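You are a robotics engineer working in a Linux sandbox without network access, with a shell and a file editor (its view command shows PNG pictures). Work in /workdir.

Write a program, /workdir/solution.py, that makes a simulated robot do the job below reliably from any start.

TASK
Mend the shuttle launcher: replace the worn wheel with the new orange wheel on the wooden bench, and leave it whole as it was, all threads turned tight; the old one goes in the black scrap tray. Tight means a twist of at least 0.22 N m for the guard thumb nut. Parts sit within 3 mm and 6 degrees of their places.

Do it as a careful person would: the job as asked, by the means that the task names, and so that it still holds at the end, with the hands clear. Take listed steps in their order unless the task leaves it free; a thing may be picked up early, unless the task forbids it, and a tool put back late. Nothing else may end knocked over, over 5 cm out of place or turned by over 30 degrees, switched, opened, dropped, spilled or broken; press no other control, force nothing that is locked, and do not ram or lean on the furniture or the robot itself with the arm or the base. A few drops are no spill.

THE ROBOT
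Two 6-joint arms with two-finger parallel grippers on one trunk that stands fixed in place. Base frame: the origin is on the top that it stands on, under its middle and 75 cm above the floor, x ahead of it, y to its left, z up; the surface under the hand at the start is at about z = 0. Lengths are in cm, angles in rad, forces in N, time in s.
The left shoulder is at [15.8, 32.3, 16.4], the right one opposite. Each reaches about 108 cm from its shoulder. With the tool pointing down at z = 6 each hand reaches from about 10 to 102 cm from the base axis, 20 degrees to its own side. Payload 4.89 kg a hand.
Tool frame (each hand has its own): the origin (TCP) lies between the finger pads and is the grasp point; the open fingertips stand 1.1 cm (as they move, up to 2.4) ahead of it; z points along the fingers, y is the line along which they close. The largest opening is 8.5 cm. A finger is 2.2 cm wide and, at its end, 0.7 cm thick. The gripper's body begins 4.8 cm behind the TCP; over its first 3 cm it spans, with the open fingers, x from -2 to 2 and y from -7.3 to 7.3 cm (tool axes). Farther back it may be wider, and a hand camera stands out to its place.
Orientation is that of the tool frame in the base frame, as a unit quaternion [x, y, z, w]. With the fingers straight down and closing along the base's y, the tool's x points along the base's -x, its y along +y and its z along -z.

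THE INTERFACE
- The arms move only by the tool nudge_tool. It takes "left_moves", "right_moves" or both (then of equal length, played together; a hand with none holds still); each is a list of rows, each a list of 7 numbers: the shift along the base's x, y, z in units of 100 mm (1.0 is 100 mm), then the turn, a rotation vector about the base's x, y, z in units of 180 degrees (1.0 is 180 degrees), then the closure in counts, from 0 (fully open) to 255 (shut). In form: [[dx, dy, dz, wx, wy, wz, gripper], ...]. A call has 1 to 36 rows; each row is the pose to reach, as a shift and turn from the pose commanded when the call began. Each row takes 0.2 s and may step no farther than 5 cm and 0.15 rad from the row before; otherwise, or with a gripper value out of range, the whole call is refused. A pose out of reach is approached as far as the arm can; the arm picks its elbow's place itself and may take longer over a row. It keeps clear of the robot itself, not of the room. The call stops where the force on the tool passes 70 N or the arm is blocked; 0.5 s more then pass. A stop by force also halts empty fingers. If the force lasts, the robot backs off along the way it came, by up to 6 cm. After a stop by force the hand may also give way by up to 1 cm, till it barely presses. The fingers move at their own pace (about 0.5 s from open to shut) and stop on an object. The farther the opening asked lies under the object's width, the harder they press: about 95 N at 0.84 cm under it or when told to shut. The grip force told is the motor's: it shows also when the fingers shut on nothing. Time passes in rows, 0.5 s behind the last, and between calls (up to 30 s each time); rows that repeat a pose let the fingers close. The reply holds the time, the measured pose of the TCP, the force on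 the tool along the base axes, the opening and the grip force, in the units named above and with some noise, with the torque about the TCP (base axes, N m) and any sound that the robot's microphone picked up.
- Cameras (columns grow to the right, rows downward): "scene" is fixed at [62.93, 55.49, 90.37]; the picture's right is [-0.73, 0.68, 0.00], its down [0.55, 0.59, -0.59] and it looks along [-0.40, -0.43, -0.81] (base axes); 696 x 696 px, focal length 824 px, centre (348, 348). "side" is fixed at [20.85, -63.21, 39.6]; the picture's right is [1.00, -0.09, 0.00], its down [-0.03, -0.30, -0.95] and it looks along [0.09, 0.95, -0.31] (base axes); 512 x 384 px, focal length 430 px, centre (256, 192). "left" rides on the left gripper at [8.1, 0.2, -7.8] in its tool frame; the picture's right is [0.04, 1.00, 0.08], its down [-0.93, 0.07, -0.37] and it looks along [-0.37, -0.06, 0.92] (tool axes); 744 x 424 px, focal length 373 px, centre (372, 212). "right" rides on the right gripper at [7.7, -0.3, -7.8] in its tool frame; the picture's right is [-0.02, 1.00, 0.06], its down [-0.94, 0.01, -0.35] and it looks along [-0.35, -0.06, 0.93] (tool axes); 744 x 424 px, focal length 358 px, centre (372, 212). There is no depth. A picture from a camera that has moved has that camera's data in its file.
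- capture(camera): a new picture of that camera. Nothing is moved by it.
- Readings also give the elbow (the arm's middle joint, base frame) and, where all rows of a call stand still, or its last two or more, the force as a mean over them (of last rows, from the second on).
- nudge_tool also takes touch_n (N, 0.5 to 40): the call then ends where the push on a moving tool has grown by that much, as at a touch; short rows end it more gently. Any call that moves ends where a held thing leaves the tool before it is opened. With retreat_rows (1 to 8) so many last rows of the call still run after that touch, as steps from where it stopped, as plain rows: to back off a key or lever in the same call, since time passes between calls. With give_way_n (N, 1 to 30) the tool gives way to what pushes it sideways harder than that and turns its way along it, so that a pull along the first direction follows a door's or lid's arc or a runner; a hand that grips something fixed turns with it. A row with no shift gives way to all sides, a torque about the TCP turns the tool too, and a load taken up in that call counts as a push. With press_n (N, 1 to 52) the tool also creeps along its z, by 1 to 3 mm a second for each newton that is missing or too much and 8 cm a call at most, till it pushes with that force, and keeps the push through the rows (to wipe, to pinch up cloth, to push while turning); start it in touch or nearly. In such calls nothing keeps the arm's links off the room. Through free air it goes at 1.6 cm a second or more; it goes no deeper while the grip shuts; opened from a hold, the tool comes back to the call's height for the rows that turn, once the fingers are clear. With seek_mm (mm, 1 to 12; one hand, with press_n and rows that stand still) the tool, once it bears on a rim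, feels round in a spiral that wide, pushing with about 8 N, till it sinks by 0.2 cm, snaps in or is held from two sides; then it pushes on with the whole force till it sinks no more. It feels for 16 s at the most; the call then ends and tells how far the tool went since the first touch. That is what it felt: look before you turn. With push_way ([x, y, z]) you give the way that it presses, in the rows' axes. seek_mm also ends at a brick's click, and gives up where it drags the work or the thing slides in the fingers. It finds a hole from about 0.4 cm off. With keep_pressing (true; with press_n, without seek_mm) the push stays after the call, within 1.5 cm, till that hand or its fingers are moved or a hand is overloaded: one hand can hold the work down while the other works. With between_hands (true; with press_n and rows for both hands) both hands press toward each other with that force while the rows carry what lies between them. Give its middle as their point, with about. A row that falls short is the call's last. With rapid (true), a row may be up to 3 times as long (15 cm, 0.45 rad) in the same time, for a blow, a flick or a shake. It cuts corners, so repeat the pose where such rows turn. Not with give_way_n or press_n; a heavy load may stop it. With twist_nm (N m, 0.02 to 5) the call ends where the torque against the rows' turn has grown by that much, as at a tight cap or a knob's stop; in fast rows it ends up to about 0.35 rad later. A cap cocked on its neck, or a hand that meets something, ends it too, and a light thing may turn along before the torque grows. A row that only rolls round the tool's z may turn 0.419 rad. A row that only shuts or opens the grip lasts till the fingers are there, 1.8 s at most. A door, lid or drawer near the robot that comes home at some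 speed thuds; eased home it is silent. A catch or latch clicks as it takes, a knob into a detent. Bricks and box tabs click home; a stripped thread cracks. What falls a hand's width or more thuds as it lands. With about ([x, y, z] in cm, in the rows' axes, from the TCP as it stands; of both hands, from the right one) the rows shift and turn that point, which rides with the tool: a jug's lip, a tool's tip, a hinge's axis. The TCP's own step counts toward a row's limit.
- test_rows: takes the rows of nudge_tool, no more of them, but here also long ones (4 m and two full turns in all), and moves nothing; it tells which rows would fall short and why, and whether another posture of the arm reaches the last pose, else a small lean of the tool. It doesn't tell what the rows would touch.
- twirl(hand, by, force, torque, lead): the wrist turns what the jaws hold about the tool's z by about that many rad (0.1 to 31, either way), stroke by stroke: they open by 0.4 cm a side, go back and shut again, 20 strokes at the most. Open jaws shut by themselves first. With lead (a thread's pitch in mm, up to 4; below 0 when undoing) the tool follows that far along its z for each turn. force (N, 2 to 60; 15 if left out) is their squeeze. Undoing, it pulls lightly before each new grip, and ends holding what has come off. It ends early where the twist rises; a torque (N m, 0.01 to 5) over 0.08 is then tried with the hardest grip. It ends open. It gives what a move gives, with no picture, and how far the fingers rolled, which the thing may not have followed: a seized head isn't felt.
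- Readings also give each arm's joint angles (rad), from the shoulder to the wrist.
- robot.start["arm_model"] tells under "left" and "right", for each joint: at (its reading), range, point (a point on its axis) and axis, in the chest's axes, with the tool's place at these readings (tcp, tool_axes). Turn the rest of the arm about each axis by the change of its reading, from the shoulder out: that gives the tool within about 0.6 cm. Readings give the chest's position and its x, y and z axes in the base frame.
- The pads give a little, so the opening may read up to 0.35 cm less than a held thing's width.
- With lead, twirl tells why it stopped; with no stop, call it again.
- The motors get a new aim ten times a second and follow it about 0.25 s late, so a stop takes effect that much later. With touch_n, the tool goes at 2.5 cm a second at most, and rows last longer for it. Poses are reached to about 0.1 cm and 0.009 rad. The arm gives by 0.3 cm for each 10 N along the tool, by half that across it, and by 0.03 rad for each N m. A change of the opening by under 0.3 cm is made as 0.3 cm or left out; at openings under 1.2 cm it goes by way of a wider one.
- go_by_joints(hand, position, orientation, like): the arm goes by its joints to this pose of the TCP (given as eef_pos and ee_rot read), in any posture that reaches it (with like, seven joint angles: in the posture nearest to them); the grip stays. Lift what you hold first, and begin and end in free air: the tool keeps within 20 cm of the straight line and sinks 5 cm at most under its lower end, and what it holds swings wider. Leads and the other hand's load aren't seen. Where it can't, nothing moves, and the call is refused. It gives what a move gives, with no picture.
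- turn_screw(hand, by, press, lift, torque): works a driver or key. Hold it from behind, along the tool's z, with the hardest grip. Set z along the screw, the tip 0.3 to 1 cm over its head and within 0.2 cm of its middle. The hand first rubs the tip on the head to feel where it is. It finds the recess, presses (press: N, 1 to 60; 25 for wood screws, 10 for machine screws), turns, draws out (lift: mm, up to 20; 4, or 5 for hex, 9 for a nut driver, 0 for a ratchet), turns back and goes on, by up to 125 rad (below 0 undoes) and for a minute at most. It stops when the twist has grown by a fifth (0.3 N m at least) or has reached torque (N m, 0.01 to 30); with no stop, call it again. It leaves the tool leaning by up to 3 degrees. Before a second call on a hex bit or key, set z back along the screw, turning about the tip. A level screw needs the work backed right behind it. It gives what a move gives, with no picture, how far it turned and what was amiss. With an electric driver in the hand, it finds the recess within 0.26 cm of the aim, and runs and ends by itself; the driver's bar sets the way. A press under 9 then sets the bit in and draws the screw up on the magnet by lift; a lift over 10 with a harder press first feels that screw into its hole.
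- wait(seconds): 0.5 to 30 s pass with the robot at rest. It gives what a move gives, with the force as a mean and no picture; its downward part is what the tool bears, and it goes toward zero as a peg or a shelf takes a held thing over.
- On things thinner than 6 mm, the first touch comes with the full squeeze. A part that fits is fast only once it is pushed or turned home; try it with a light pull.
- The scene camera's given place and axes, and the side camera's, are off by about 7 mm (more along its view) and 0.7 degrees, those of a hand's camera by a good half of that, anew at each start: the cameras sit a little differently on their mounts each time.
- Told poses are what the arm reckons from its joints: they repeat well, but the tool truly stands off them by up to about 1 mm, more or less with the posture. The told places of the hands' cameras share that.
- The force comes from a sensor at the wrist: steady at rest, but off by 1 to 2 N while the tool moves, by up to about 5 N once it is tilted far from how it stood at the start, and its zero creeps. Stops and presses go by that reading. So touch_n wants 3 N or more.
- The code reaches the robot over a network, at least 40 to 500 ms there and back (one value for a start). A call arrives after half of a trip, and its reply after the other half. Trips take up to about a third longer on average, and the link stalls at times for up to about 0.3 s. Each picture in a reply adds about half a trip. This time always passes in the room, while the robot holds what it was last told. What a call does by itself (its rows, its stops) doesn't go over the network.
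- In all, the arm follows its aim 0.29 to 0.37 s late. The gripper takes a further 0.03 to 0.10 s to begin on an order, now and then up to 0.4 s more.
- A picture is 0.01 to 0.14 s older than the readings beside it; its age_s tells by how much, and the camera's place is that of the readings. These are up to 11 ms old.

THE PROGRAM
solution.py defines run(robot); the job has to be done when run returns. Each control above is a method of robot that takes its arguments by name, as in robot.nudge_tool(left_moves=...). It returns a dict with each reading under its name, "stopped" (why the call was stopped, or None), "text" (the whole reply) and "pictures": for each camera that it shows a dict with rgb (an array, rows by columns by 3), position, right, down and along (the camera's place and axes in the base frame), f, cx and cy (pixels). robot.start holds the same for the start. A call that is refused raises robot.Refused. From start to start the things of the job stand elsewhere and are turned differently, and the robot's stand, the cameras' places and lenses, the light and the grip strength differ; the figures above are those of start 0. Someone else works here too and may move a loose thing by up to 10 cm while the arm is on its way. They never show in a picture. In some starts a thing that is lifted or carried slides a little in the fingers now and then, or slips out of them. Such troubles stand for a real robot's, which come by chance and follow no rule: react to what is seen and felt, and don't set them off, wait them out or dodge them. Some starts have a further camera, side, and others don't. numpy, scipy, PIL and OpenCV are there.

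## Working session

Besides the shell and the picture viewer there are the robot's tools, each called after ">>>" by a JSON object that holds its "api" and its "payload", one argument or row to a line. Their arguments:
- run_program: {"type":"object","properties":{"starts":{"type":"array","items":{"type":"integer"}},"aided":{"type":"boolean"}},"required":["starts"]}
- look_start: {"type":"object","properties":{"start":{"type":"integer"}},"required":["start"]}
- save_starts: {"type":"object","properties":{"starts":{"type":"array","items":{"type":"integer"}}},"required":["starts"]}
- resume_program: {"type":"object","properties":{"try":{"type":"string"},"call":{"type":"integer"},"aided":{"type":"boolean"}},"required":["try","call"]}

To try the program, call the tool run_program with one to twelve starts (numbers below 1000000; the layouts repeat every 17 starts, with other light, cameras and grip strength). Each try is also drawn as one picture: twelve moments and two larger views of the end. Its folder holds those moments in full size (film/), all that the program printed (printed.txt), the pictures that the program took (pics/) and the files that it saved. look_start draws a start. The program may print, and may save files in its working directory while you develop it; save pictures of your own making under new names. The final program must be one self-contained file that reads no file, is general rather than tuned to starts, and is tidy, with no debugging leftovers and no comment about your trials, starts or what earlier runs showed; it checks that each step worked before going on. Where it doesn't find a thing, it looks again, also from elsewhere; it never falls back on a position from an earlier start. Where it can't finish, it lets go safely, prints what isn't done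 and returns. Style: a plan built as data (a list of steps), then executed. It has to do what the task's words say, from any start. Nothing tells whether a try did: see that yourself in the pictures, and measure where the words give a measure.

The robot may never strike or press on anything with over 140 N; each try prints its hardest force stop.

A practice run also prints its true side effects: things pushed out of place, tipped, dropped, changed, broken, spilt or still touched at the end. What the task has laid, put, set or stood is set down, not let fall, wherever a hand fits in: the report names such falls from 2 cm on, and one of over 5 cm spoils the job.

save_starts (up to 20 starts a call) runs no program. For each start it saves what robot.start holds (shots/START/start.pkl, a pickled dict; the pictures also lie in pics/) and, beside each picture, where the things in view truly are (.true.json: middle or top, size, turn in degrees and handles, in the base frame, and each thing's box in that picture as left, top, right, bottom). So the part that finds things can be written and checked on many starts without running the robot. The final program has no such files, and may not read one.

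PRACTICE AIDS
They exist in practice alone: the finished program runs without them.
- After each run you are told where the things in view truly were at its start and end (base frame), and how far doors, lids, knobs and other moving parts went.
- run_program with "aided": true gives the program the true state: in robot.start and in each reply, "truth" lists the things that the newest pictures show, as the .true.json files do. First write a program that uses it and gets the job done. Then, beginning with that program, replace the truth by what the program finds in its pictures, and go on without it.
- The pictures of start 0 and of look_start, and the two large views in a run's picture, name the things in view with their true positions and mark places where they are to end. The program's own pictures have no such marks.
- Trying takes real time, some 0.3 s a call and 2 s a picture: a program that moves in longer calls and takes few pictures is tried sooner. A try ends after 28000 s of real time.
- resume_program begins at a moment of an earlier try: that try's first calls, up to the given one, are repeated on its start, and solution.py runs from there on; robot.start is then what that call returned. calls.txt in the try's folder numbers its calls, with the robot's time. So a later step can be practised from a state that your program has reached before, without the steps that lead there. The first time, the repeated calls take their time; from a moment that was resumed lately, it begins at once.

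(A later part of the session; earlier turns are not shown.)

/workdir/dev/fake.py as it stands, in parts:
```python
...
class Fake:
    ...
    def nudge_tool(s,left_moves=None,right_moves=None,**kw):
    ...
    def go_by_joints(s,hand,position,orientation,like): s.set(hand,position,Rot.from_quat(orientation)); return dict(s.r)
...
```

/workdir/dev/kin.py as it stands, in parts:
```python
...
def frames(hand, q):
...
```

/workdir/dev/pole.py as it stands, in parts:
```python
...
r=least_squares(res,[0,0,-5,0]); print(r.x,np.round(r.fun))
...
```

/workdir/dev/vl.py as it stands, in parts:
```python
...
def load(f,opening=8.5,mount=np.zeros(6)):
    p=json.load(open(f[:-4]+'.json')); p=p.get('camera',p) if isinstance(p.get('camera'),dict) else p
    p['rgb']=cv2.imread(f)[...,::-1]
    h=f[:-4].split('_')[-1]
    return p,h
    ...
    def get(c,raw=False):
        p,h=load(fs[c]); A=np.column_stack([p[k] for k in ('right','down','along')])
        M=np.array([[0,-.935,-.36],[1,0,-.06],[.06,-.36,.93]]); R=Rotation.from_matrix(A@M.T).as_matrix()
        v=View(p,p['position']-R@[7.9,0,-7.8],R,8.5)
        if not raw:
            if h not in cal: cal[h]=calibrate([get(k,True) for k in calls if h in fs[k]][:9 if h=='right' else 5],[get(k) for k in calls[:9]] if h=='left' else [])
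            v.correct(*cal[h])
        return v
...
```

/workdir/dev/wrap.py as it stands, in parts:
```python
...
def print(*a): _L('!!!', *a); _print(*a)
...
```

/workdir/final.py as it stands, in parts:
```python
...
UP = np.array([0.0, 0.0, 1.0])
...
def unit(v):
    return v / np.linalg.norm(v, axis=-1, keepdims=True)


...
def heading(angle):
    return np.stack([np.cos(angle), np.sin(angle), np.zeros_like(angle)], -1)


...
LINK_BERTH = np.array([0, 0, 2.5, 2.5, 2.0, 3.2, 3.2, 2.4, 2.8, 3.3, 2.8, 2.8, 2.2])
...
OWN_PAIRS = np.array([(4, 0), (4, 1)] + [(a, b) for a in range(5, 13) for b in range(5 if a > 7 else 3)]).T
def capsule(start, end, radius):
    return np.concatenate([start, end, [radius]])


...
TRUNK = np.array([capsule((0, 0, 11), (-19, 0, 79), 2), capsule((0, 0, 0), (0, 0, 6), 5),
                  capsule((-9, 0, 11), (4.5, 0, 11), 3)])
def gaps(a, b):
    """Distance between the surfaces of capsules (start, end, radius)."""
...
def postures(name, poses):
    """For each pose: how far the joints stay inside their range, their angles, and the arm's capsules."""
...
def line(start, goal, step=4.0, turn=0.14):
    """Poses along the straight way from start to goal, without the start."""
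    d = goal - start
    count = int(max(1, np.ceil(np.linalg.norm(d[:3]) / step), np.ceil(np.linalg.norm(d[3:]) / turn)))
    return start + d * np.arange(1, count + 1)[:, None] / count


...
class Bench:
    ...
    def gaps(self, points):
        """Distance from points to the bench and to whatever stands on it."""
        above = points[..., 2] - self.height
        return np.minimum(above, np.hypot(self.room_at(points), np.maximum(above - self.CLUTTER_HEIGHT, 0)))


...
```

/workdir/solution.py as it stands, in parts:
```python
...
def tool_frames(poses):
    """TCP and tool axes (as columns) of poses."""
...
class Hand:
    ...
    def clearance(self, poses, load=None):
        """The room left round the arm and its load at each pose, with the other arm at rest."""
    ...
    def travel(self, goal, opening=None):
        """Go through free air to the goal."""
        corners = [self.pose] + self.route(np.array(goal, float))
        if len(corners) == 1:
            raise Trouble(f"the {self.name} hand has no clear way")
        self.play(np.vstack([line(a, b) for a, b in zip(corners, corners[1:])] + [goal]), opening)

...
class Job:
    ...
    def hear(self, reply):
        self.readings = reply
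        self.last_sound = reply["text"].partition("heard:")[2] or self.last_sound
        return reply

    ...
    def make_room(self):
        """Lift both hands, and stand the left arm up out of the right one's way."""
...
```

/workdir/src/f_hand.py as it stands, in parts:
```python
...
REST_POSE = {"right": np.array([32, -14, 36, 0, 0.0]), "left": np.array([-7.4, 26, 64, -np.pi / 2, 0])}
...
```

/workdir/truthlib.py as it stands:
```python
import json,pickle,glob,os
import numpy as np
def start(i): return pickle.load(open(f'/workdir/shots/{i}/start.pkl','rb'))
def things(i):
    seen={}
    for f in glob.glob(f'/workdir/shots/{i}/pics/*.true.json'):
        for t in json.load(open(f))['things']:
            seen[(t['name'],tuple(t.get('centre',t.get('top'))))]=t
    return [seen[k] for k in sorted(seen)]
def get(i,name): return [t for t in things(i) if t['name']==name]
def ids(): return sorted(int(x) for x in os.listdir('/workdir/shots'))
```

```bash
cd /workdir && cat > dev/t12.py <<'E'
exec(open('/workdir/dev/vl.py').read())
N='base shoulder upper elbow fore w1 w2 w3 palm knuck f1 f2 cam pole foot plate'.split()
def why(h,p):
    p=np.array([*p[:3],*np.radians(p[3:])]); lee,j,L=postures(h,p[None]); L=L[0]; o='left' if h=='right' else 'right'
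    body=np.vstack([postures(o,REST_POSE[o][None])[2][0],TRUNK]); G=gaps(L[:,None],body)
    R=[(G[a,b]-LINK_BERTH[a],G[a,b],N[a],'o.'+N[b]) for a in range(1,13) for b in range(16)]+[(gaps(L[a],L[b])-LINK_BERTH[a],gaps(L[a],L[b]),N[a],N[b]) for a,b in OWN_PAIRS.T]
    print(np.degrees(j[0]).round(),[(round(float(r[1]),1),r[2],r[3]) for r in sorted(R)[:3]])
    return L
if __name__=='__main__':
  for p in [(24.54,51.31,10.62,59.1,-34.9),(26.67,44.69,11.05,8.4,-10.2),(22.13,54.07,10.53,78.2,-34.9),(24.01,52.77,10.55,67.2,-35.1),(21.02,53.62,9.70,80.8,-35.1),(11.83,32.62,7.11,119.9,-14.8)]: why('right',p)
  print(why('left',(25.04,60.31,16.29,106.8,30.1))[:3])
E
python3 dev/t12.py; grep -h "out of reach" runs/019_start8/log.txt | cut -c1-100,180-300; sed -n '/=== scrap/,$p' runs/019_start13/log.txt | grep " L " | cut -c1-90 | head -7; cat dev/pole.py | head -40
```

```text
[ 73.  56.  53. 143.  98.  11.] [(3.4, 'elbow', 'o.pole'), (4.4, 'palm', 'o.base'), (4.0, 'cam', 'o.base')]
[70. 62. 29. 95. 99. 62.] [(2.9, 'cam', 'o.base'), (4.0, 'elbow', 'o.pole'), (4.9, 'upper', 'o.pole')]
[ 72.  58.  49. 142.  86.  -5.] [(3.7, 'elbow', 'o.pole'), (4.8, 'palm', 'o.base'), (5.6, 'knuck', 'o.base')]
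[ 72.  57.  51. 143.  93.   4.] [(3.6, 'elbow', 'o.pole'), (5.0, 'palm', 'o.base'), (4.9, 'upper', 'o.pole')]
[ 72.  58.  51. 144.  85.  -7.] [(3.7, 'palm', 'o.base'), (4.3, 'knuck', 'o.base'), (3.7, 'elbow', 'o.pole')]
[ 71.  35.  85. 130.  79. -47.] [(3.2, 'palm', 'o.base'), (4.9, 'knuck', 'o.base'), (4.9, 'f1', 'o.base')]
[-86. -21. 128.  79.  80.  18.] [(9.0, 'palm', 'fore'), (11.3, 'f1', 'shoulder'), (12.3, 'f1', 'upper')]
[[ 6.   42.    6.4   6.   42.   18.4   6.  ]
 [ 9.79 41.76 16.4  21.77 40.98 16.4   6.  ]
 [19.77 41.11 16.4  18.87 27.13 53.86  5.  ]]
66 t=150 R roll_to<stroke<unscrew n=12  p=26.67,44.69,11.05 a=8.4,-10.2 F=0.4,-0.2,0.4 Tz=-0.03 w=4.: the arm would meet the robot's body; short by 0.0 cm and 0.087 rad)
!!! unscrew left nut: the right hand fell short (out of reach)
68 t=152 R rise<recover n=3  p=26.71,44.63,14.99 a=8.5,-10.2 F=0.2,0.1,0.1 Tz=-0.04 w=5.45/0  right d meet the robot's body; short by 2.0 cm and 0.0 rad)
!!! unscrew left nut: the right hand fell short (out of reach)
70 t=155 R rise<recover n=1  p=26.69,44.63,16.36 a=8.5,-10.2 F=0.3,-0.2,0.4 Tz=-0.01 w=6.83/0  rightld meet the robot's body; short by 0.6 cm and 0.0 rad)
!!! unscrew left nut: the right hand fell short (out of reach)
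79 t=173 R roll_to<stroke<unscrew n=12  p=26.71,44.59,11.03 a=8.1,-9.9 F=0.0,-0.1,0.5 Tz=-0.03 w=4.0 the arm would meet the robot's body; short by 0.0 cm and 0.087 rad)
!!! unscrew left nut: the right hand fell short (out of reach)
81 t=176 R rise<recover n=3  p=26.71,44.64,14.99 a=8.1,-9.8 F=-0.1,-0.3,0.5 Tz=-0.01 w=5.45/0  rightld meet the robot's body; short by 2.0 cm and 0.0 rad)
!!! unscrew left nut: the right hand fell short (out of reach)
83 t=178 R rise<recover n=1  p=26.69,44.59,15.94 a=8.1,-9.8 F=0.3,0.0,-0.3 Tz=-0.02 w=6.83/0  right d meet the robot's body; short by 1.0 cm and 0.0 rad)
!!! recover: the right hand fell short (out of reach)
220 t=546 L travel<bring_in<locate n=17  p=35.53,43.40,25.88 a=-75.1,30.1 F=-1.0,1.1,2.0 T
222 t=549 L travel<bring_in<locate n=9  p=42.73,33.24,27.07 a=-15.0,15.0 F=-1.0,1.3,0.9 Tz
224 t=552 L travel<bring_in<locate n=7  p=28.73,47.11,16.35 a=0.1,35.2 F=-2.7,0.3,1.3 Tz=0
226 t=554 L travel<bring_in<locate n=8  p=36.18,40.55,20.09 a=45.0,10.1 F=-1.1,0.1,0.4 Tz=
228 t=558 L travel<bring_in<locate n=13  p=36.51,44.70,28.04 a=135.1,24.8 F=0.7,-0.7,-0.5 
230 t=563 L travel<look_at<check_place n=8  p=25.04,60.31,16.29 a=106.8,30.1 F=0.1,-1.3,0.
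231 t=565 L travel<look_at<check_place n=2  p=24.83,60.49,16.14 a=106.2,29.9 F=-0.5,-1.7,0
import sys; sys.path[:0]=['/workdir','/workdir/dev']
from truthlib import *
from kin import *
from scipy.optimize import least_squares
from scipy.spatial.transform import Rotation as Rot
def proj(c,P):
    d=np.asarray(P)-c['position']; z=d@c['along']
    return np.stack([c['cx']+c['f']*(d@c['right'])/z,c['cy']+c['f']*(d@c['down'])/z],-1)
for i in (0,2,5,7):
    d=start(i)
    for h in SIDE:
        q=q6of(d[h+'_joint angles']); f=frames(h,q)
        print(np.round(f['p']-d[h+'_eef_pos'],2),round(np.abs(f['R']-Rot.from_quat(d[h+'_ee_rot']).as_matrix()).max(),3),np.round(ik(h,f['p'],f['R'])-q,3))
k=696/600
obs={0:[(362,165),(398,10)],2:[(372,465),(295,10)],6:[(100,280),(10,60)],16:[(80,310),(0,130)],15:[(488,520),(553,10)],12:[(260,555),(0,350)],5:[(225,565),(0,305)],3:[(555,220),(598,100)]}
def res(x):
    o=[]
    for i,pts in obs.items():
        c=start(i)['pictures']['scene']
        a,b=proj(c,[[x[0],x[1],12],[x[2],x[3],45]])
        t=(b-a)/np.linalg.norm(b-a)
        for p in pts: e=np.array(p)*k-a; o.append(e[0]*t[1]-e[1]*t[0])
    return o
r=least_squares(res,[0,0,-5,0]); print(r.x,np.round(r.fun))
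import cv2
ims=[]
for i,cam in ((2,'scene'),(6,'scene'),(12,'side'),(0,'side'),(14,'scene'),(7,'scene')):
    d=start(i); c=d['pictures'][cam]; im=c['rgb'][...,::-1].copy()
    L=[(np.array([r.x[0],r.x[1],12]),np.array([r.x[2],r.x[3],45]),2),(np.array([0,0,0.]),np.array([0,0,6.]),5)]
    for h in SIDE: L+=list(caps(h,q6of(d[h+'_joint angles'])).values())
    for a,b,rad in L:
        if min((a-c['position'])@c['along'],(b-c['position'])@c['along'])<10: continue
        pts=[]
        for e in (a,b):
            t=np.linspace(0,6.28,30)[:,None]
            pts.append(proj(c,e+rad*(np.cos(t)*c['right']+np.sin(t)*c['down'])))
        cv2.polylines(im,[cv2.convexHull(np.concatenate(pts).astype(np.int32))],True,(0,255,0),1)
    o=np.zeros((696,696,3),np.uint8); o[:im.shape[0],:im.shape[1]]=im; ims.append(o)
cv2.imwrite('v/a.jpg',np.vstack([np.hstack(ims[:3]),np.hstack(ims[3:])]))
```

```bash
cd /workdir && grep -h "blocked\|leant" runs/016_*/log.txt runs/016_*/printed.txt runs/009*/log.txt | cut -c1-260 | head -12; grep -h "blocked\|leant" runs/019_start13/log.txt | grep -v '!!!' | cut -c1-100; ls runs/019_start13/film; head -5 runs/019_start13/calls.txt | cut -c1-200
```

```text
<run_path>.Trouble: the left hand fell short (stopped in row 4 (left hand): the arm was blocked (upper arm on something outside); the commanded pose is now the measured one)
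<run_path>.Trouble: the left hand fell short (stopped in row 5 (left hand): the arm was blocked (upper arm on something outside); the commanded pose is now the measured one)
<run_path>.Trouble: the left hand fell short (stopped in row 7 (left hand): the arm was blocked (upper arm on something outside); the commanded pose is now the measured one)
230 t=563 L travel<look_at<check_place n=8  p=25.04,60.31,16.29 a=106.8,30.1 F=0.1,-1.3,0.6 Tz=0.01 
231 t=565 L travel<look_at<check_place n=2  p=24.83,60.49,16.14 a=106.2,29.9 F=-0.5,-1.7,0.1 Tz=0.04
232 t=570 L travel<look_at<check_place n=2  p=24.65,60.68,15.97 a=105.5,29.5 F=0.5,-1.3,-0.2 Tz=-0.0
233 t=574 L travel<look_at<check_place n=2  p=24.62,60.78,15.92 a=105.5,29.5 F=0.3,-0.8,0.7 Tz=-0.02
234 t=580 L travel<look_at<check_place n=2  p=24.66,60.74,16.02 a=105.8,29.4 F=-0.1,-0.5,0.7 Tz=0.0 
00_0s.png
01_26s.png
02_58s.png
03_88s.png
04_114s.png
05_146s.png
06_186s.png
07_232s.png
08_294s.png
09_391s.png
10_484s.png
11_581s.png
1 1.2 s nudge_tool
2 4.8 s go_by_joints
3 6.8 s nudge_tool
4 6.9 s capture
5 9.3 s nudge_toolgrep: runs/016_*/log.txt: No such file or directory
```

View /workdir/runs/019_start13/film/11_581s.png

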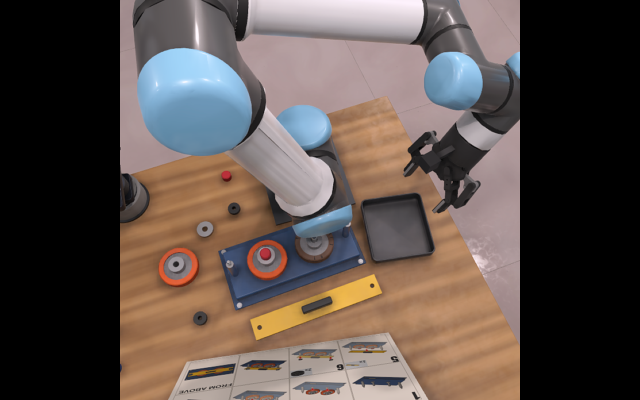

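```bash
cd /workdir && grep -n "def " dev/kin.py && cat > dev/x3.py <<'E'

import sys; sys.path[:0]=['/workdir/dev']
import kin
def run(robot):
    job=Job(robot); log=open('log.txt','w')
    if robot.start['clock']<1: job.make_room()
    def go(q):
        f=kin.frames('left',q); job.hear(robot.go_by_joints(hand='left',position=list(f['p']),orientation=list(Rotation.from_matrix(f['R']).as_quat()),like=list(np.insert(q,2,0))))
    def nudge(q0,qs):
        f0=kin.frames('left',q0); rows=[]
        for q in qs:
            f=kin.frames('left',q); rows.append([*(f['p']-f0['p'])/10,*Rotation.from_matrix(f['R']@f0['R'].T).as_rotvec()/np.pi,0])
        return job.hear(robot.nudge_tool(left_moves=np.array(rows).tolist()))
    if robot.start['clock']<1: job.right.travel(REST_POSE['right'])
    for lean in (-40,-20,0,20):
        Q=lambda pan: np.radians([-pan,lean,90-lean,90,90,0])
        go(Q(22)); last=22
        for pan in np.arange(23.5,105,1.5):
            r=nudge(Q(last),[Q(pan)]); last=pan
            j=np.degrees(r['left_joint angles'])
            if 'leant' in r['text'] or r['stopped'] or abs(j[0]+pan)>1.2:
                log.write(f"{lean} {pan} {j[:2].round(1)} {[l for l in r['text'].splitlines() if 'leant' in l]}\n"); break
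        else: log.write(f"{lean} none\n")
        nudge(Q(last),[Q(last-4)])
E
cat src/*.py dev/x3.py > solution.py
```

```text
5:def frames(hand, q):
18:def ik(hand, p, R):
35:def caps(hand, q):
43:def segdist(p1, q1, p2, q2):
51:def q6of(j): return np.delete(np.array(j, float), 2)
```

>>> {"api": "resume_program", "payload": {
  "try": "019_start13",
  "call": 229
}}

```text
start 13: the program ran to its end; ended at 709 s after 139 calls; force stops 1, the hardest at 126 N; side effects: none; picture: runs/020_start13/film.png
truly, at the start (base frame, cm): wheel guard middle [24.3, 33.9, 10.2], turned -86.0 degrees; orange wheel middle [19.8, 9.6, 1.3], turned 115.0 degrees; wheel flange middle [24.0, 39.2, 6.4], turned -86.0 degrees; orange wheel middle [24.7, 28.5, 4.3], turned -86.0 degrees; wheel flange middle [24.7, 28.5, 6.4], turned -86.0 degrees; guard thumb nut middle [23.5, 46.5, 10.3], turned -86.0 degrees; guard thumb nut middle [25.2, 21.2, 10.3], turned -86.0 degrees; worn wheel middle [24.0, 39.2, 4.3], turned -86.0 degrees; black scrap tray top [24.8, 58.4, 0.0], turned -98.0 degrees; leaflet middle [52.2, 26.8, 12.7], turned -99.0 degrees; spool cap middle [36.8, -6.4, 0.3], turned 136.0 degrees; hand wheel middle [43.2, -11.8, 1.1], turned 82.0 degrees; cork chuck middle [45.7, -19.6, 0.8], turned 106.0 degrees; scrap tray middle [24.8, 58.4, 0.9], turned -98.0 degrees; leaflet middle [61.0, -27.0, 12.7], turned -99.0 degrees
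truly, at the end (base frame, cm): wheel guard middle [36.5, 36.1, 0.9], turned -86.0 degrees; orange wheel middle [19.8, 9.6, 1.3], turned 115.0 degrees; wheel flange middle [12.4, 16.6, 0.0], turned -146.0 degrees; orange wheel middle [24.7, 28.5, 4.3], turned -86.0 degrees; wheel flange middle [24.7, 28.5, 6.4], turned -86.0 degrees; guard thumb nut middle [9.5, 24.0, 0.3], turned 129.0 degrees; spindle cap middle [24.7, 28.5, 7.6], turned -86.0 degrees; guard thumb nut middle [32.0, 12.0, 0.3], turned -29.0 degrees; worn wheel middle [24.0, 39.2, 4.3], turned -86.0 degrees; black scrap tray top [24.8, 58.4, 0.0], turned -98.0 degrees; thread spool middle [29.2, -6.7, 2.4], turned 123.0 degrees; spool seat middle [28.0, -13.7, 0.1], turned 64.0 degrees; bronze ring middle [35.2, -16.3, 0.0], turned 136.0 degrees; spool cap middle [36.8, -6.4, 0.3], turned 136.0 degrees; hand wheel middle [43.2, -11.8, 1.1], turned 82.0 degrees; cork chuck middle [45.7, -19.6, 0.8], turned 106.0 degrees
```

```bash
cd /workdir && cat runs/020_start13/log.txt; grep -i stop runs/020_start13/calls.txt | head; sed -n 1,17p dev/kin.py
```

```text
-40 86.5 [-86.5 -40.3] ['the left upper arm leant on something, up to 78 N']
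-20 86.5 [-86.4 -19.9] ['the left upper arm leant on something, up to 12 N']
0 88.0 [-86.8   0. ] ['the left upper arm leant on something, up to 89 N']
20 23.5 [-28.2  18.7] []
import numpy as np
UP = np.array([0.0, 0.0, 1.0])
SIDE = {"right": 1.0, "left": -1.0}
LIM = np.array([[-2.967, 2.967], [-1.658, 1.954], [0.035, 2.862], [-1.151, 4.764], [-2.967, 2.967], [-3.054, 3.054]])
def frames(hand, q):
    s = SIDE[hand]
    th = s*q[0]
    u = np.array([np.cos(th), np.sin(th), 0]); n = s*np.array([-np.sin(th), np.cos(th), 0])
    v = lambda a: np.sin(a)*u+np.cos(a)*UP
    S = np.array([6, -42*s, 16.4])
    E = S+42.5*v(q[1]); W = E+39.2*v(q[1]+q[2])
    ph = q[1]+q[2]-q[3]
    a = v(ph+np.pi/2)
    W3 = W+13.4*n+10*a
    z = -v(ph)*np.sin(q[4])+n*np.cos(q[4])
    x = -np.cos(q[5])*a-s*np.sin(q[5])*np.cross(z, a)
    return dict(S=S, E=E, W=W, W3=W3, n=n, a=a, p=W3+24.2*z, R=np.column_stack([x, np.cross(z, x), z]))
```

```bash
cd /workdir && sed -i 's/for lean in (-40,-20,0,20):/for lean in (-20,):/; s/go(Q(22)); last=22/go(Q(10)); last=10/; s/np.arange(23.5,105,1.5)/np.arange(11,105,1.0)/' dev/x3.py && cat src/*.py dev/x3.py > solution.py
```

```text
(no output)
```

>>> {"api": "run_program", "payload": {
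  "starts": [1,3,4,14],
  "aided": true
}}

```text
start 1: the program ran to its end; ended at 61 s after 56 calls; force stops 0; side effects: launcher guard is still touched; picture: runs/021_start1/film.png
truly, at the start (base frame, cm): wheel guard middle [25.7, 43.5, 10.6], turned -89.0 degrees; orange wheel middle [20.6, 22.9, 1.2], turned -36.0 degrees; wheel flange middle [25.6, 49.1, 6.5], turned -89.0 degrees; orange wheel middle [25.8, 37.9, 4.3], turned -89.0 degrees; wheel flange middle [25.8, 37.9, 6.5], turned -89.0 degrees; spindle cap middle [25.6, 49.1, 7.8], turned -89.0 degrees; guard thumb nut middle [25.5, 56.9, 10.7], turned -89.0 degrees; spindle cap middle [25.8, 37.9, 7.8], turned -89.0 degrees; guard thumb nut middle [26.0, 30.1, 10.7], turned -89.0 degrees; worn wheel middle [25.6, 49.1, 4.3], turned -89.0 degrees; black scrap tray top [24.2, 70.0, -0.3], turned -90.0 degrees; hand wheel middle [42.6, 1.0, 0.8], turned 129.0 degrees; thread spool middle [28.0, 8.9, 2.2], turned 96.0 degrees; spool cap middle [31.3, -0.9, 0.2], turned 53.0 degrees; bronze ring middle [35.1, -5.7, -0.2], turned 110.0 degrees; leaflet middle [56.2, 32.6, 12.9], turned -74.0 degrees
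truly, at the end (base frame, cm): wheel guard middle [25.7, 43.5, 10.6], turned -89.0 degrees; orange wheel middle [20.6, 22.9, 1.2], turned -36.0 degrees; wheel flange middle [25.6, 49.1, 6.5], turned -89.0 degrees; orange wheel middle [25.8, 37.9, 4.3], turned -89.0 degrees; wheel flange middle [25.8, 37.9, 6.5], turned -89.0 degrees; spindle cap middle [25.6, 49.1, 7.8], turned -89.0 degrees; guard thumb nut middle [25.5, 56.9, 10.7], turned -89.0 degrees; spindle cap middle [25.8, 37.9, 7.8], turned -89.0 degrees; guard thumb nut middle [26.0, 30.1, 10.7], turned -89.0 degrees; worn wheel middle [25.6, 49.1, 4.3], turned -89.0 degrees; black scrap tray top [24.2, 70.0, -0.3], turned -90.0 degrees; scrap tray middle [24.2, 70.0, 0.7], turned -90.0 degrees; bronze ring middle [35.1, -5.7, -0.2], turned 110.0 degrees; cork chuck middle [45.2, -15.4, 0.8], turned 67.0 degrees; spool seat middle [25.2, -4.8, -0.1], turned 64.0 degrees; spool cap middle [31.3, -0.9, 0.2], turned 53.0 degrees

start 3: the program ran to its end; ended at 74 s after 65 calls; force stops 0; side effects: none; picture: runs/021_start3/film.png
truly, at the start (base frame, cm): wheel guard middle [27.3, 39.9, 11.1], turned -90.0 degrees; orange wheel middle [39.8, 6.5, 1.7], turned -17.0 degrees; wheel flange middle [27.3, 45.5, 7.1], turned -90.0 degrees; orange wheel middle [27.2, 34.3, 4.9], turned -90.0 degrees; wheel flange middle [27.2, 34.3, 7.1], turned -90.0 degrees; spindle cap middle [27.3, 45.5, 8.3], turned -90.0 degrees; guard thumb nut middle [27.4, 53.2, 11.3], turned -90.0 degrees; spindle cap middle [27.2, 34.3, 8.3], turned -90.0 degrees; guard thumb nut middle [27.2, 26.5, 11.3], turned -90.0 degrees; worn wheel middle [27.3, 45.5, 4.9], turned -90.0 degrees; black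 scrap tray top [25.2, 67.2, 0.3], turned -75.0 degrees; thread spool middle [27.8, 0.9, 2.5], turned 113.0 degrees; spool cap middle [34.4, 0.3, 0.7], turned 90.0 degrees; hand wheel middle [44.8, -5.0, 1.5], turned 76.0 degrees; bronze ring middle [32.6, -7.5, 0.4], turned 97.0 degrees; cork chuck middle [41.9, -12.5, 1.3], turned 85.0 degrees
truly, at the end (base frame, cm): wheel guard middle [27.3, 39.9, 11.1], turned -90.0 degrees; orange wheel middle [39.8, 6.5, 1.7], turned -17.0 degrees; wheel flange middle [27.3, 45.5, 7.1], turned -90.0 degrees; orange wheel middle [27.2, 34.3, 4.9], turned -90.0 degrees; wheel flange middle [27.2, 34.3, 7.1], turned -90.0 degrees; spindle cap middle [27.3, 45.5, 8.3], turned -90.0 degrees; guard thumb nut middle [27.4, 53.2, 11.3], turned -90.0 degrees; spindle cap middle [27.2, 34.3, 8.3], turned -90.0 degrees; guard thumb nut middle [27.2, 26.5, 11.3], turned -90.0 degrees; worn wheel middle [27.3, 45.5, 4.9], turned -90.0 degrees; black scrap tray top [25.2, 67.2, 0.3], turned -75.0 degrees; scrap tray middle [25.2, 67.2, 1.2], turned -75.0 degrees; bronze ring middle [32.6, -7.5, 0.4], turned 97.0 degrees; cork chuck middle [41.9, -12.5, 1.3], turned 85.0 degrees; thread spool middle [27.8, 0.9, 2.5], turned 113.0 degrees; spool seat middle [21.0, -11.9, 0.5], turned 91.0 degrees

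start 4: the program ran to its end; ended at 114 s after 99 calls; force stops 0; side effects: none; picture: runs/021_start4/film.png
truly, at the start (base frame, cm): wheel guard middle [29.7, 46.0, 12.0], turned -93.0 degrees; orange wheel middle [30.0, 19.8, 1.8], turned 123.0 degrees; wheel flange middle [29.9, 52.1, 7.6], turned -93.0 degrees; orange wheel middle [29.4, 40.0, 5.3], turned -93.0 degrees; wheel flange middle [29.4, 40.0, 7.6], turned -93.0 degrees; spindle cap middle [29.9, 52.1, 9.0], turned -93.0 degrees; guard thumb nut middle [30.3, 60.5, 12.2], turned -93.0 degrees; spindle cap middle [29.4, 40.0, 9.0], turned -93.0 degrees; guard thumb nut middle [29.0, 31.6, 12.2], turned -93.0 degrees; worn wheel middle [29.9, 52.1, 5.3], turned -93.0 degrees; black scrap tray top [31.4, 71.7, 0.3], turned -84.0 degrees; thread spool middle [29.1, 5.2, 2.7], turned 98.0 degrees; spool cap middle [34.2, 7.8, 0.6], turned 98.0 degrees; hand wheel middle [42.9, 4.0, 1.5], turned 122.0 degrees; bronze ring middle [34.3, -3.2, 0.3], turned 105.0 degrees; cork chuck middle [43.5, -8.5, 1.2], turned 144.0 degrees
truly, at the end (base frame, cm): wheel guard middle [29.7, 46.0, 12.0], turned -93.0 degrees; orange wheel middle [30.0, 19.8, 1.8], turned 123.0 degrees; wheel flange middle [29.9, 52.1, 7.6], turned -93.0 degrees; orange wheel middle [29.4, 40.0, 5.3], turned -93.0 degrees; wheel flange middle [29.4, 40.0, 7.6], turned -93.0 degrees; spindle cap middle [29.9, 52.1, 9.0], turned -93.0 degrees; guard thumb nut middle [30.3, 60.5, 12.2], turned -93.0 degrees; spindle cap middle [29.4, 40.0, 9.0], turned -93.0 degrees; guard thumb nut middle [29.0, 31.6, 12.2], turned -93.0 degrees; worn wheel middle [29.9, 52.1, 5.3], turned -93.0 degrees; black scrap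 tray top [31.4, 71.7, 0.3], turned -84.0 degrees; scrap tray middle [31.4, 71.7, 1.3], turned -84.0 degrees; cork chuck middle [43.5, -8.5, 1.2], turned 144.0 degrees; bronze ring middle [34.3, -3.2, 0.3], turned 105.0 degrees; spool seat middle [24.0, -2.9, 0.4], turned 78.0 degrees; thread spool middle [29.1, 5.2, 2.7], turned 98.0 degrees

start 14: the program ran to its end; ended at 44 s after 41 calls; force stops 0; side effects: none; picture: runs/021_start14/film.png
truly, at the start (base frame, cm): wheel guard middle [22.3, 41.2, 10.0], turned -84.0 degrees; orange wheel middle [21.7, 46.4, 4.1], turned -84.0 degrees; wheel flange middle [21.7, 46.4, 6.2], turned -84.0 degrees; orange wheel middle [14.7, 15.0, 1.2], turned -13.0 degrees; wheel flange middle [22.8, 36.0, 6.2], turned -84.0 degrees; spindle cap middle [21.7, 46.4, 7.4], turned -84.0 degrees; guard thumb nut middle [21.0, 53.6, 10.1], turned -84.0 degrees; guard thumb nut middle [23.5, 28.7, 10.1], turned -84.0 degrees; worn wheel middle [22.8, 36.0, 4.1], turned -84.0 degrees; black scrap tray top [17.8, 68.5, -0.1], turned -89.0 degrees; leaflet middle [47.0, 34.7, 13.0], turned -72.0 degrees; hand wheel middle [44.6, -2.1, 1.1], turned 55.0 degrees; spool cap middle [34.4, 5.1, 0.2], turned 72.0 degrees; thread spool middle [27.4, 0.9, 2.1], turned 81.0 degrees; bronze ring middle [32.4, -6.6, -0.1], turned 99.0 degrees; scrap tray middle [17.8, 68.5, 0.8], turned -89.0 degrees
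truly, at the end (base frame, cm): wheel guard middle [22.3, 41.2, 10.0], turned -84.0 degrees; orange wheel middle [21.7, 46.4, 4.1], turned -84.0 degrees; wheel flange middle [21.7, 46.4, 6.2], turned -84.0 degrees; orange wheel middle [14.7, 15.0, 1.2], turned -13.0 degrees; wheel flange middle [22.8, 36.0, 6.2], turned -84.0 degrees; spindle cap middle [21.7, 46.4, 7.4], turned -84.0 degrees; guard thumb nut middle [21.0, 53.6, 10.1], turned -84.0 degrees; guard thumb nut middle [23.5, 28.7, 10.1], turned -84.0 degrees; worn wheel middle [22.8, 36.0, 4.1], turned -84.0 degrees; black scrap tray top [17.8, 68.5, -0.1], turned -89.0 degrees; leaflet middle [47.0, 34.7, 13.0], turned -72.0 degrees; bronze ring middle [32.4, -6.6, -0.1], turned 99.0 degrees; thread spool middle [27.4, 0.9, 2.1], turned 81.0 degrees; spool seat middle [23.9, -8.6, 0.0], turned 77.0 degrees; cork chuck middle [41.9, -19.9, 0.8], turned 141.0 degrees; scrap tray middle [17.8, 68.5, 0.8], turned -89.0 degrees
```

```bash
cd /workdir && for s in 1 3 4 14; do echo $s $(cat runs/021_start$s/log.txt); done
cat > dev/t13.py <<'E'
exec(open('/workdir/dev/vl.py').read())
import truthlib as T
def pts(i,guard=True):
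    g=T.get(i,'wheel guard')[0]; s=g['size'][0]/30; n=T.get(i,'guard thumb nut'); n=sorted([np.array(t['centre']) for t in n],key=lambda c:c[1]); al=unit(n[1]-n[0]); ac=np.cross(al,UP); o=(n[0]+n[1])/2-UP*11.4*s
    P=lambda a,c,h:o+s*(a*al+c*ac+h*UP); t=np.linspace(0,6.28,40)
    d={'stud':[P(a+.4*np.cos(u),.4*np.sin(u),11.75) for a in(-13.5,13.5) for u in t]}
    if guard: d.update(nut=[P(a+1.5*np.cos(u),1.5*np.sin(u),12.15) for a in(-13.5,13.5) for u in t],plate=[P(a,-2.4,10.65) for a in np.arange(-15,15,.2)],handle=[P(a,-.8,12.65) for a in np.arange(-3,3.1,.2)])
    return d
im=np.full((500,900,3),255,np.uint8); X=lambda a,r:(int((a-12)*70),int(500-(r-4)*70))
for k,(i,guard) in enumerate([(1,1),(3,1),(4,1),(14,1),(13,0)]):
    l=open(f'runs/021_start{i}/log.txt').read() if guard else '[-86.4 '
    pans=np.arange(10,105,2.) if 'none' in l else [float(re.search(r'\[ *-([\d.]+)',l)[1])]
    for name,p in pts(i,guard).items():
      for pan in pans:
        ax=heading(np.radians(pan-90)); q=np.array(p)-[6,42,16.4]; a=q@ax; r=np.linalg.norm(q-a[:,None]*ax,axis=1)
        for u,v in zip(a,r): cv2.circle(im,X(u,v),2,[(0,0,255),(0,160,0),(200,200,200),(255,0,0),(0,0,0)][k],-1)
for a in range(12,25): cv2.line(im,X(a,4),X(a,12),(220,220,220)); cv2.putText(im,str(a),X(a,4.1),0,.4,(0,0,0))
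for r in range(4,12): cv2.line(im,X(12,r),X(25,r),(220,220,220)); cv2.putText(im,str(r),X(12,r),0,.4,(0,0,0))
cv2.imwrite('v/a.jpg',im)
E
python3 dev/t13.py
```

```text
1 -20 61.0 [-61.1 -19.9] ['the left upper arm leant on something, up to 60 N']
3 -20 70.0 [-70.2 -20. ] ['the left upper arm leant on something, up to 20 N']
4 -20 none
14 -20 46.0 [-46.1 -20. ] ['the left upper arm leant on something, up to 46 N']
```

View /workdir/v/a.jpg

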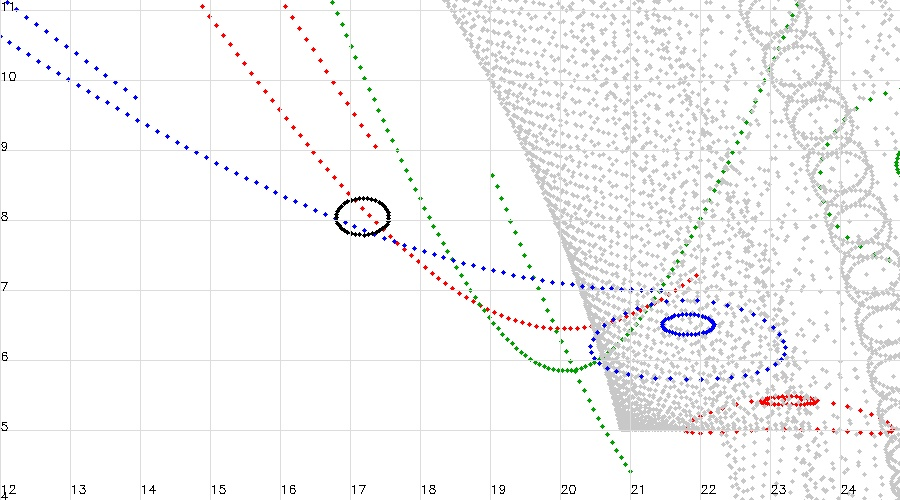

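```bash
cd /workdir && cat > dev/x4.py <<'E'

import re,pickle
def run(robot):
    job=Job(robot); job.make_room(); rng=np.random.default_rng(1); data=[]
    for hand,homes,box,n in ((job.right,[(30,25,30,0.6,0),(28,38,26,1.8,-0.2),(30,15,30,-0.5,.3)],[(-3,-8,0),(34,58,28)],170),(job.left,[(38,50,34,0,0.2),(38,52,34,1.6,0.2)],[(5,15,0),(40,75,28)],110)):
        hand.other.travel(REST_POSE[hand.other.name])
        for home in homes:
            hand.travel(np.array(home,float)); k=0
            while k<n:
                goal=np.array([*rng.uniform(*box),home[3]+rng.uniform(-1.8,1.8),rng.uniform(-.6,.85)])
                P=hand.pose+(goal-hand.pose)*np.linspace(0,1,150)[:,None]; c=hand.clearance(P); lee=postures(hand.name,P)[0]
                if c.min()>1.5: continue
                b=int(np.argmax(c<-2)) if c.min()<-2 else int(c.argmin())
                if lee[:b+1].min()<0.02 or c[0]<2.5: 
                    if c[0]<2.5: break
                    continue
                a=max([i for i in range(b) if c[i]>min(4.5,c[0]-.01)])
                Q=np.vstack([hand.pose+(P[a]-hand.pose)*np.linspace(0,1,9)[1:,None],P[a]+(P[b]-P[a])*np.linspace(0,1,29)[1:,None]])
                tcp,axes=tool_frames(Q); rows=np.column_stack([(tcp-hand.aim[0])/10,(Rotation.from_matrix(axes)*hand.aim[1].inv()).as_rotvec()/np.pi,np.zeros(36)])
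                try: t=robot.test_rows(**{hand.name+'_moves':rows.tolist()})['text']
                except robot.Refused as e: t='REF '+str(e)
                data.append((hand.name,Q,t)); k+=1
    pickle.dump(data,open('data.pkl','wb'))
E
cat src/*.py dev/x4.py > solution.py
```

```text
(no output)
```

>>> {"api": "run_program", "payload": {
  "starts": [0],
  "aided": true
}}

```text
start 0: the program ran to its end; ended at 81 s after 739 calls; force stops 0; side effects: none; picture: runs/022_start0/film.png
truly, at the start (base frame, cm): wheel guard middle [27.6, 12.0, 11.6], turned -92.0 degrees; orange wheel middle [21.5, -10.5, 1.8], turned 129.0 degrees; wheel flange middle [27.9, 17.8, 7.4], turned -92.0 degrees; orange wheel middle [27.4, 6.2, 5.1], turned -92.0 degrees; wheel flange middle [27.4, 6.2, 7.4], turned -92.0 degrees; guard thumb nut middle [28.2, 25.8, 11.7], turned -92.0 degrees; guard thumb nut middle [27.1, -1.8, 11.7], turned -92.0 degrees; worn wheel middle [27.9, 17.8, 5.1], turned -92.0 degrees; black scrap tray top [26.1, 37.2, 0.4], turned -90.0 degrees; leaflet middle [60.3, 20.2, 12.5], turned -79.0 degrees; light switch rocker middle [78.5, 60.1, 44.3], turned to 7.0 degrees (shut -7.0, open 7.0); scrap tray middle [26.1, 37.2, 1.4], turned -90.0 degrees; thread spool middle [28.1, -23.6, 2.6], turned 106.0 degrees; spool cap middle [35.5, -26.4, 0.8], turned 80.0 degrees
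truly, at the end (base frame, cm): wheel guard middle [27.6, 12.0, 11.6], turned -92.0 degrees; orange wheel middle [21.5, -10.5, 1.8], turned 129.0 degrees; wheel flange middle [27.9, 17.8, 7.4], turned -92.0 degrees; orange wheel middle [27.4, 6.2, 5.1], turned -92.0 degrees; wheel flange middle [27.4, 6.2, 7.4], turned -92.0 degrees; guard thumb nut middle [28.2, 25.8, 11.7], turned -92.0 degrees; guard thumb nut middle [27.1, -1.8, 11.7], turned -92.0 degrees; worn wheel middle [27.9, 17.8, 5.1], turned -92.0 degrees; black scrap tray top [26.1, 37.2, 0.4], turned -90.0 degrees; thread spool middle [28.1, -23.6, 2.6], turned 106.0 degrees; spool cap middle [35.5, -26.4, 0.8], turned 80.0 degrees; scrap tray middle [26.1, 37.2, 1.4], turned -90.0 degrees; light switch rocker middle [78.5, 60.1, 44.3], turned to 7.0 degrees (shut -7.0, open 7.0); bronze ring middle [31.8, -33.2, 0.4], turned 81.0 degrees; hand wheel middle [43.6, -31.1, 1.5], turned 93.0 degrees
truly, parts that move: light switch rocker turns from -7 (shut) to 7 (open) degrees: 7 at the start, 7 to 7 on the way, 7 at the end
```

```bash
cd /workdir && cat > dev/t14.py <<'E'
exec(open('/workdir/dev/vl.py').read())
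import pickle,collections
data=pickle.load(open('runs/022_start0/data.pkl','rb'))
for k,v in collections.Counter(re.sub(r'(row N[,:].*?)+','ROW ',re.sub(r'-?[\d.]+','N',t))[:130] for _,_,t in data).most_common(7): print(v,k)
print([t for _,_,t in data if 'short' in t][0][:700])
E
python3 dev/t14.py
```

```text
464 every row is in reach
31 right hand would fall short: row N (ROW  the arm would meet the other arm; short by N cm and N rad; no clear posture reaches the l
23 right hand would fall short: ROW  N (ROW  the arm would meet the other arm; short by N cm and N rad; no clear posture reaches the 
20 left hand would fall short: ROW  N, N (ROW  the arm would meet the robot's body; short by N cm and N rad; no clear posture reaches
20 left hand would fall short: row N (ROW  the arm would meet the robot's body; short by N cm and N rad; no clear posture reaches the
20 left hand would fall short: ROW  N (ROW  the arm would meet the robot's body; short by N cm and N rad; no clear posture reaches th
17 right hand would fall short: ROW  N, N (ROW  the arm would meet the other arm; short by N cm and N rad; no clear posture reaches t
right hand would fall short: row 34, 35, 36 (row 34: the arm would meet the other arm; short by 0.4 cm and 0.017 rad; no clear posture reaches the last pose from here; it does with the tool turned by [0.279, 0.436, 0.035] rad about the base axes)
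```

```bash
cd /workdir && cat > dev/t14.py <<'E'
exec(open('/workdir/dev/vl.py').read())
import pickle,collections
data=pickle.load(open('runs/022_start0/data.pkl','rb'))
N='base shoulder upper elbow fore w1 w2 w3 palm knuck f f cam pole foot plate'.split()
names=[(N[a],'o.'+N[b]) for a in range(13) for b in range(16)]+[(N[a],N[b]) for a,b in OWN_PAIRS.T]
def G(h,Q):
    L=postures(h,Q)[2]; o='left' if h=='right' else 'right'; body=np.vstack([postures(o,REST_POSE[o][None])[2][0],TRUNK])
    return np.hstack([gaps(L[:,:,None],body).reshape(len(Q),-1),gaps(L[:,OWN_PAIRS[0]],L[:,OWN_PAIRS[1]])])
ok=[];bad=[]
for h,Q,t in data:
    g=G(h,Q); m=re.search(r'\(row (\d+): (.*?); short by ([\d.]+) cm and ([\d.]+) rad',t)
    if not m: ok.append(g); continue
    k=int(m[1])-1; d=Q[k]-Q[k-1]; back=max(float(m[3])/np.linalg.norm(d[:3]),0) 
    if k<1: continue
    bad.append((h,G(h,(Q[k]-d*back)[None])[0],m[2][-12:],Q[k])); ok.append(g[:max(int(k-back),0)])
lo=np.vstack(ok).min(0); by=collections.defaultdict(list)
for h,g,why,q in bad:
    j=np.argmin(g-np.minimum(lo,4)*.5); by[names[j]].append(round(g[j],1)); by[names[j]+('lo',)]=lo[j]
for k in sorted(by):
    if len(k)==2: print(k,len(by[k]),'okmin',round(by[k+('lo',)],1),np.percentile(by[k],[0,50,90,100]))
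E
python3 dev/t14.py
```

```text
('cam', 'base') 1 okmin 3.9 [3.8 3.8 3.8 3.8]
('cam', 'o.base') 13 okmin -0.1 [0.4  1.1  2.26 2.6 ]
('cam', 'o.shoulder') 4 okmin 1.8 [1.5  2.1  2.55 2.7 ]
('cam', 'shoulder') 11 okmin 1.3 [0.9 1.2 1.6 2.9]
('elbow', 'o.pole') 68 okmin 0.2 [0.6 1.2 2.5 3.2]
('f', 'base') 4 okmin 2.9 [1.9  2.85 3.07 3.1 ]
('f', 'o.base') 69 okmin 0.6 [0.9  1.6  2.12 2.4 ]
('f', 'o.shoulder') 2 okmin 2.2 [2.7  3.1  3.42 3.5 ]
('f', 'o.upper') 2 okmin 2.3 [1.5  1.65 1.77 1.8 ]
('f', 'shoulder') 41 okmin 1.4 [1.  2.3 3.  3.2]
('f', 'upper') 2 okmin 0.8 [1.8  2.15 2.43 2.5 ]
('fore', 'o.pole') 3 okmin 3.2 [3.7 4.2 4.2 4.2]
('knuck', 'o.base') 30 okmin 1.1 [1.4 1.8 2.6 3. ]
('knuck', 'shoulder') 2 okmin 1.3 [2.   2.3  2.54 2.6 ]
('knuck', 'upper') 1 okmin 3.6 [5. 5. 5. 5.]
('palm', 'o.base') 9 okmin 0.7 [1.1  2.   2.32 2.4 ]
('upper', 'o.pole') 2 okmin 2.6 [4.8  4.85 4.89 4.9 ]
('w1', 'base') 1 okmin 3.2 [3.3 3.3 3.3 3.3]
('w2', 'o.pole') 1 okmin 0.9 [1.4 1.4 1.4 1.4]
```

```bash
cd /workdir && cat > dev/t15.py <<'E'
exec(open('/workdir/dev/vl.py').read())
import pickle,collections
data=pickle.load(open('runs/022_start0/data.pkl','rb'))
N='base shoulder upper elbow fore w1 w2 w3 palm knuck f f cam pole foot plate'.split()
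names=[(N[a],'o.'+N[b]) for a in range(1,13) for b in range(16)]+[(N[a],N[b]) for a,b in OWN_PAIRS.T]
S={'right':[],'left':[]}
for h,Q,t in data:
    if t.startswith('REF'): continue
    m=re.search(r'\(row (\d+): (.*?); short by ([\d.]+) cm and ([\d.]+) rad',t)
    if not m: S[h].append((Q[-1],0,1)); continue
    k=int(m[1])-1; d=Q[k]-Q[k-1]
    if k>=8 and 'meet' in m[2]: S[h].append((Q[k]-d*float(m[3])/np.linalg.norm(d[:3]),1,1))
for p in [(24.54,51.31,10.62,59.1,-34.9),(26.67,44.69,11.05,8.4,-10.2),(26.69,44.63,16.36,8.5,-10.2),(22.13,54.07,10.53,78.2,-34.9),(24.01,52.77,10.55,67.2,-35.1),(21.02,53.62,9.70,80.8,-35.1),(11.83,32.62,7.11,119.9,-14.8)]: S['right'].append((np.array([*p[:3],*np.radians(p[3:])]),1,3))
def fr(h,Q):
    L=postures(h,Q)[2]; tcp,ax=tool_frames(Q); sh=L[:,0,3:6]-2*UP; aside=(L[:,1,3:6]-L[:,1,:3])/12; upper=(L[:,2,3:6]-L[:,2,:3])/40
    return dict(sh=sh,aside=aside,upper=upper,el=sh+42.5*upper,w1=L[:,4,3:6]-.7*aside,L=L,tcp=tcp,x=ax[...,0],y=ax[...,1],z=ax[...,2])
P0=dict(b0=-10,b1=2,br=6,s0=0,s1=13.8,sr=6,ua=13.8,u0=0,u1=42.5,ur=8,e0=0.7,er=5.5,fr=4.5,p1=11.5,pr=5.7,kz=6.3,ky=5.3,kr=2,f0=5.3,f1=4.6,fz=0,ffr=1.2,cx=8.4,cz=9,cr=2.2,t0=0,t1=-19,tr=2,ty=0,pl0=-9,pl1=4.5,plz=11,plr=3)
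def links(f,p):
    g=type('o',(),f); L=f['L'].copy()
    def put(k,a,b,r): L[:,k,:3],L[:,k,3:6],L[:,k,6]=a,b,r
    put(0,g.sh+p.b0*UP,g.sh+p.b1*UP,p.br); put(1,g.sh+p.s0*g.aside,g.sh+p.s1*g.aside,p.sr); put(2,g.sh+p.ua*g.aside+p.u0*g.upper,g.sh+p.ua*g.aside+p.u1*g.upper,p.ur)
    put(3,g.el+p.e0*g.aside,g.el+10*g.aside,p.er); L[:,4,6]=p.fr; put(8,g.tcp-18.2*g.z,g.tcp-p.p1*g.z,p.pr); put(9,g.tcp-p.kz*g.z-p.ky*g.y,g.tcp-p.kz*g.z+p.ky*g.y,p.kr)
    for k,s in((10,1),(11,-1)): put(k,g.tcp-6*g.z+s*p.f0*g.y,g.tcp+p.fz*g.z+s*p.f1*g.y,p.ffr)
    put(12,g.tcp-12*g.z+3*g.x,g.tcp-p.cz*g.z+p.cx*g.x,p.cr); return L
Fr={h:fr(h,np.array([s[0] for s in S[h]])) for h in S}; Rr={h:fr(h,REST_POSE[h][None]) for h in S}
B=np.array([s[1] for h in ('left','right') for s in S[h]]); W=np.array([s[2] for h in ('left','right') for s in S[h]]); x0=np.array(list(P0.values()),float)
def GG(x):
    p=type('o',(),dict(zip(P0,x))); T=np.array([capsule((p.t0,p.ty,11),(p.t1,p.ty,79),p.tr),TRUNK[1],capsule((p.pl0,0,p.plz),(p.pl1,0,p.plz),p.plr)]); o=[]
    for h,oh in(('left','right'),('right','left')):
        L=links(Fr[h],p); body=np.vstack([links(Rr[oh],p)[0],T]); o.append(np.hstack([gaps(L[:,1:,None],body).reshape(len(L),-1),gaps(L[:,OWN_PAIRS[0]],L[:,OWN_PAIRS[1]])]))
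    return np.vstack(o)-1.5
def res(x):
    g=GG(x).min(1); return np.concatenate([W*np.where(B,g,np.minimum(g+.3,0)),(x-x0)*.25])
x=least_squares(res,x0,loss='soft_l1',f_scale=.5,max_nfev=25).x
print({k:round(float(v),1) for k,v in zip(P0,x)}); g=GG(x); by=collections.defaultdict(list)
for r in g[B==1]: by[names[r.argmin()]].append(r.min())
for k in sorted(by): print(k,len(by[k]),np.percentile(by[k],[0,50,90,100]))
print([(names[r.argmin()],round(r.min(),1)) for r in g[-7:]], np.percentile(g[B==0].min(1),[0,2,10]))
E
python3 dev/t15.py
```

```text
{'b0': -10.0, 'b1': 1.8, 'br': 6.1, 's0': 0.4, 's1': 14.8, 'sr': 7.2, 'ua': 14.1, 'u0': -3.6, 'u1': 15.0, 'ur': 5.7, 'e0': -7.4, 'er': 10.1, 'fr': 3.9, 'p1': 10.4, 'pr': 5.3, 'kz': 9.0, 'ky': 3.9, 'kr': 3.8, 'f0': 6.6, 'f1': 4.4, 'fz': 0.3, 'ffr': 0.7, 'cx': 5.8, 'cz': 12.1, 'cr': 4.5, 't0': -12.8, 't1': -18.4, 'tr': 0.1, 'ty': 0.7, 'pl0': -9.0, 'pl1': 4.4, 'plz': 10.7, 'plr': 2.5}
('cam', 'fore') 1 [1.14 1.14 1.14 1.14]
('cam', 'o.base') 9 [-1.71  0.39  2.12  2.32]
('cam', 'o.shoulder') 8 [-2.   -0.03  0.92  1.17]
('cam', 'shoulder') 7 [-0.7  -0.15  0.01  0.03]
('elbow', 'o.pole') 58 [-2.36  0.09  0.2   0.28]
('f', 'base') 1 [0.9 0.9 0.9 0.9]
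('f', 'o.base') 22 [-0.36  0.04  0.61  1.3 ]
('f', 'o.shoulder') 72 [-0.56 -0.04  0.56  0.9 ]
('f', 'o.upper') 2 [-0.2   0.07  0.28  0.33]
('f', 'shoulder') 40 [-0.93  0.09  0.59  1.22]
('f', 'upper') 12 [-0.67  0.26  0.65  0.78]
('knuck', 'o.base') 5 [0.07 0.42 0.97 1.3 ]
('knuck', 'o.shoulder') 9 [-1.83 -0.15  0.8   2.32]
('knuck', 'shoulder') 1 [-0.02 -0.02 -0.02 -0.02]
('palm', 'o.base') 7 [-0.36 -0.23  0.45  1.01]
('palm', 'o.shoulder') 3 [-0.26  0.59  1.78  2.08]
('w2', 'o.elbow') 11 [-1.38 -0.52  0.62  0.65]
('w3', 'o.elbow') 5 [-0.06  1.13  2.66  3.01]
[(('cam', 'o.shoulder'), np.float64(-0.1)), (('cam', 'o.base'), np.float64(2.1)), (('w3', 'o.elbow'), np.float64(3.0)), (('cam', 'o.shoulder'), np.float64(1.2)), (('cam', 'o.shoulder'), np.float64(0.8)), (('knuck', 'o.shoulder'), np.float64(0.4)), (('palm', 'o.shoulder'), np.float64(0.6))] [-1.63 -1.01 -0.42]
```

```bash
cd /workdir && cat > dev/t16.py <<'E'
exec(open('/workdir/dev/t15.py').read().split('def fr(')[0])
Q=np.array([s[0] for s in S['right']]); B=np.array([s[1]*s[2] for s in S['right']]); _,j,L=postures('right',Q)
g=gaps(L[:,3],TRUNK[0]); body=postures('left',REST_POSE['left'][None])[2][0]; o=gaps(L[:,5:,None],body).min((1,2))
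im=np.full((600,1200,3),255,np.uint8)
for k in range(len(Q)):
    if o[k]>3.5 or B[k]!=1: cv2.circle(im,(int((np.degrees(j[k,0])-50)*12),int(600-np.degrees(j[k,1])*7)),3,[(200,200,200),(255,0,0),0,(0,0,255)][B[k]],-1)
tcp,ax=tool_frames(Q); c=tcp-7*ax[...,2]
for k in range(len(Q)):
    if g[k]>3.5 or B[k]!=1: cv2.circle(im,(600+int(np.hypot(*(c[k,:2]-[6,42]))*20),int(600-c[k,2]*15)),3,[(200,200,200),(255,0,0),0,(0,0,255)][B[k]],-1)
cv2.imwrite('v/a.jpg',im)
E
python3 dev/t16.py
```

```text
(no output)
```

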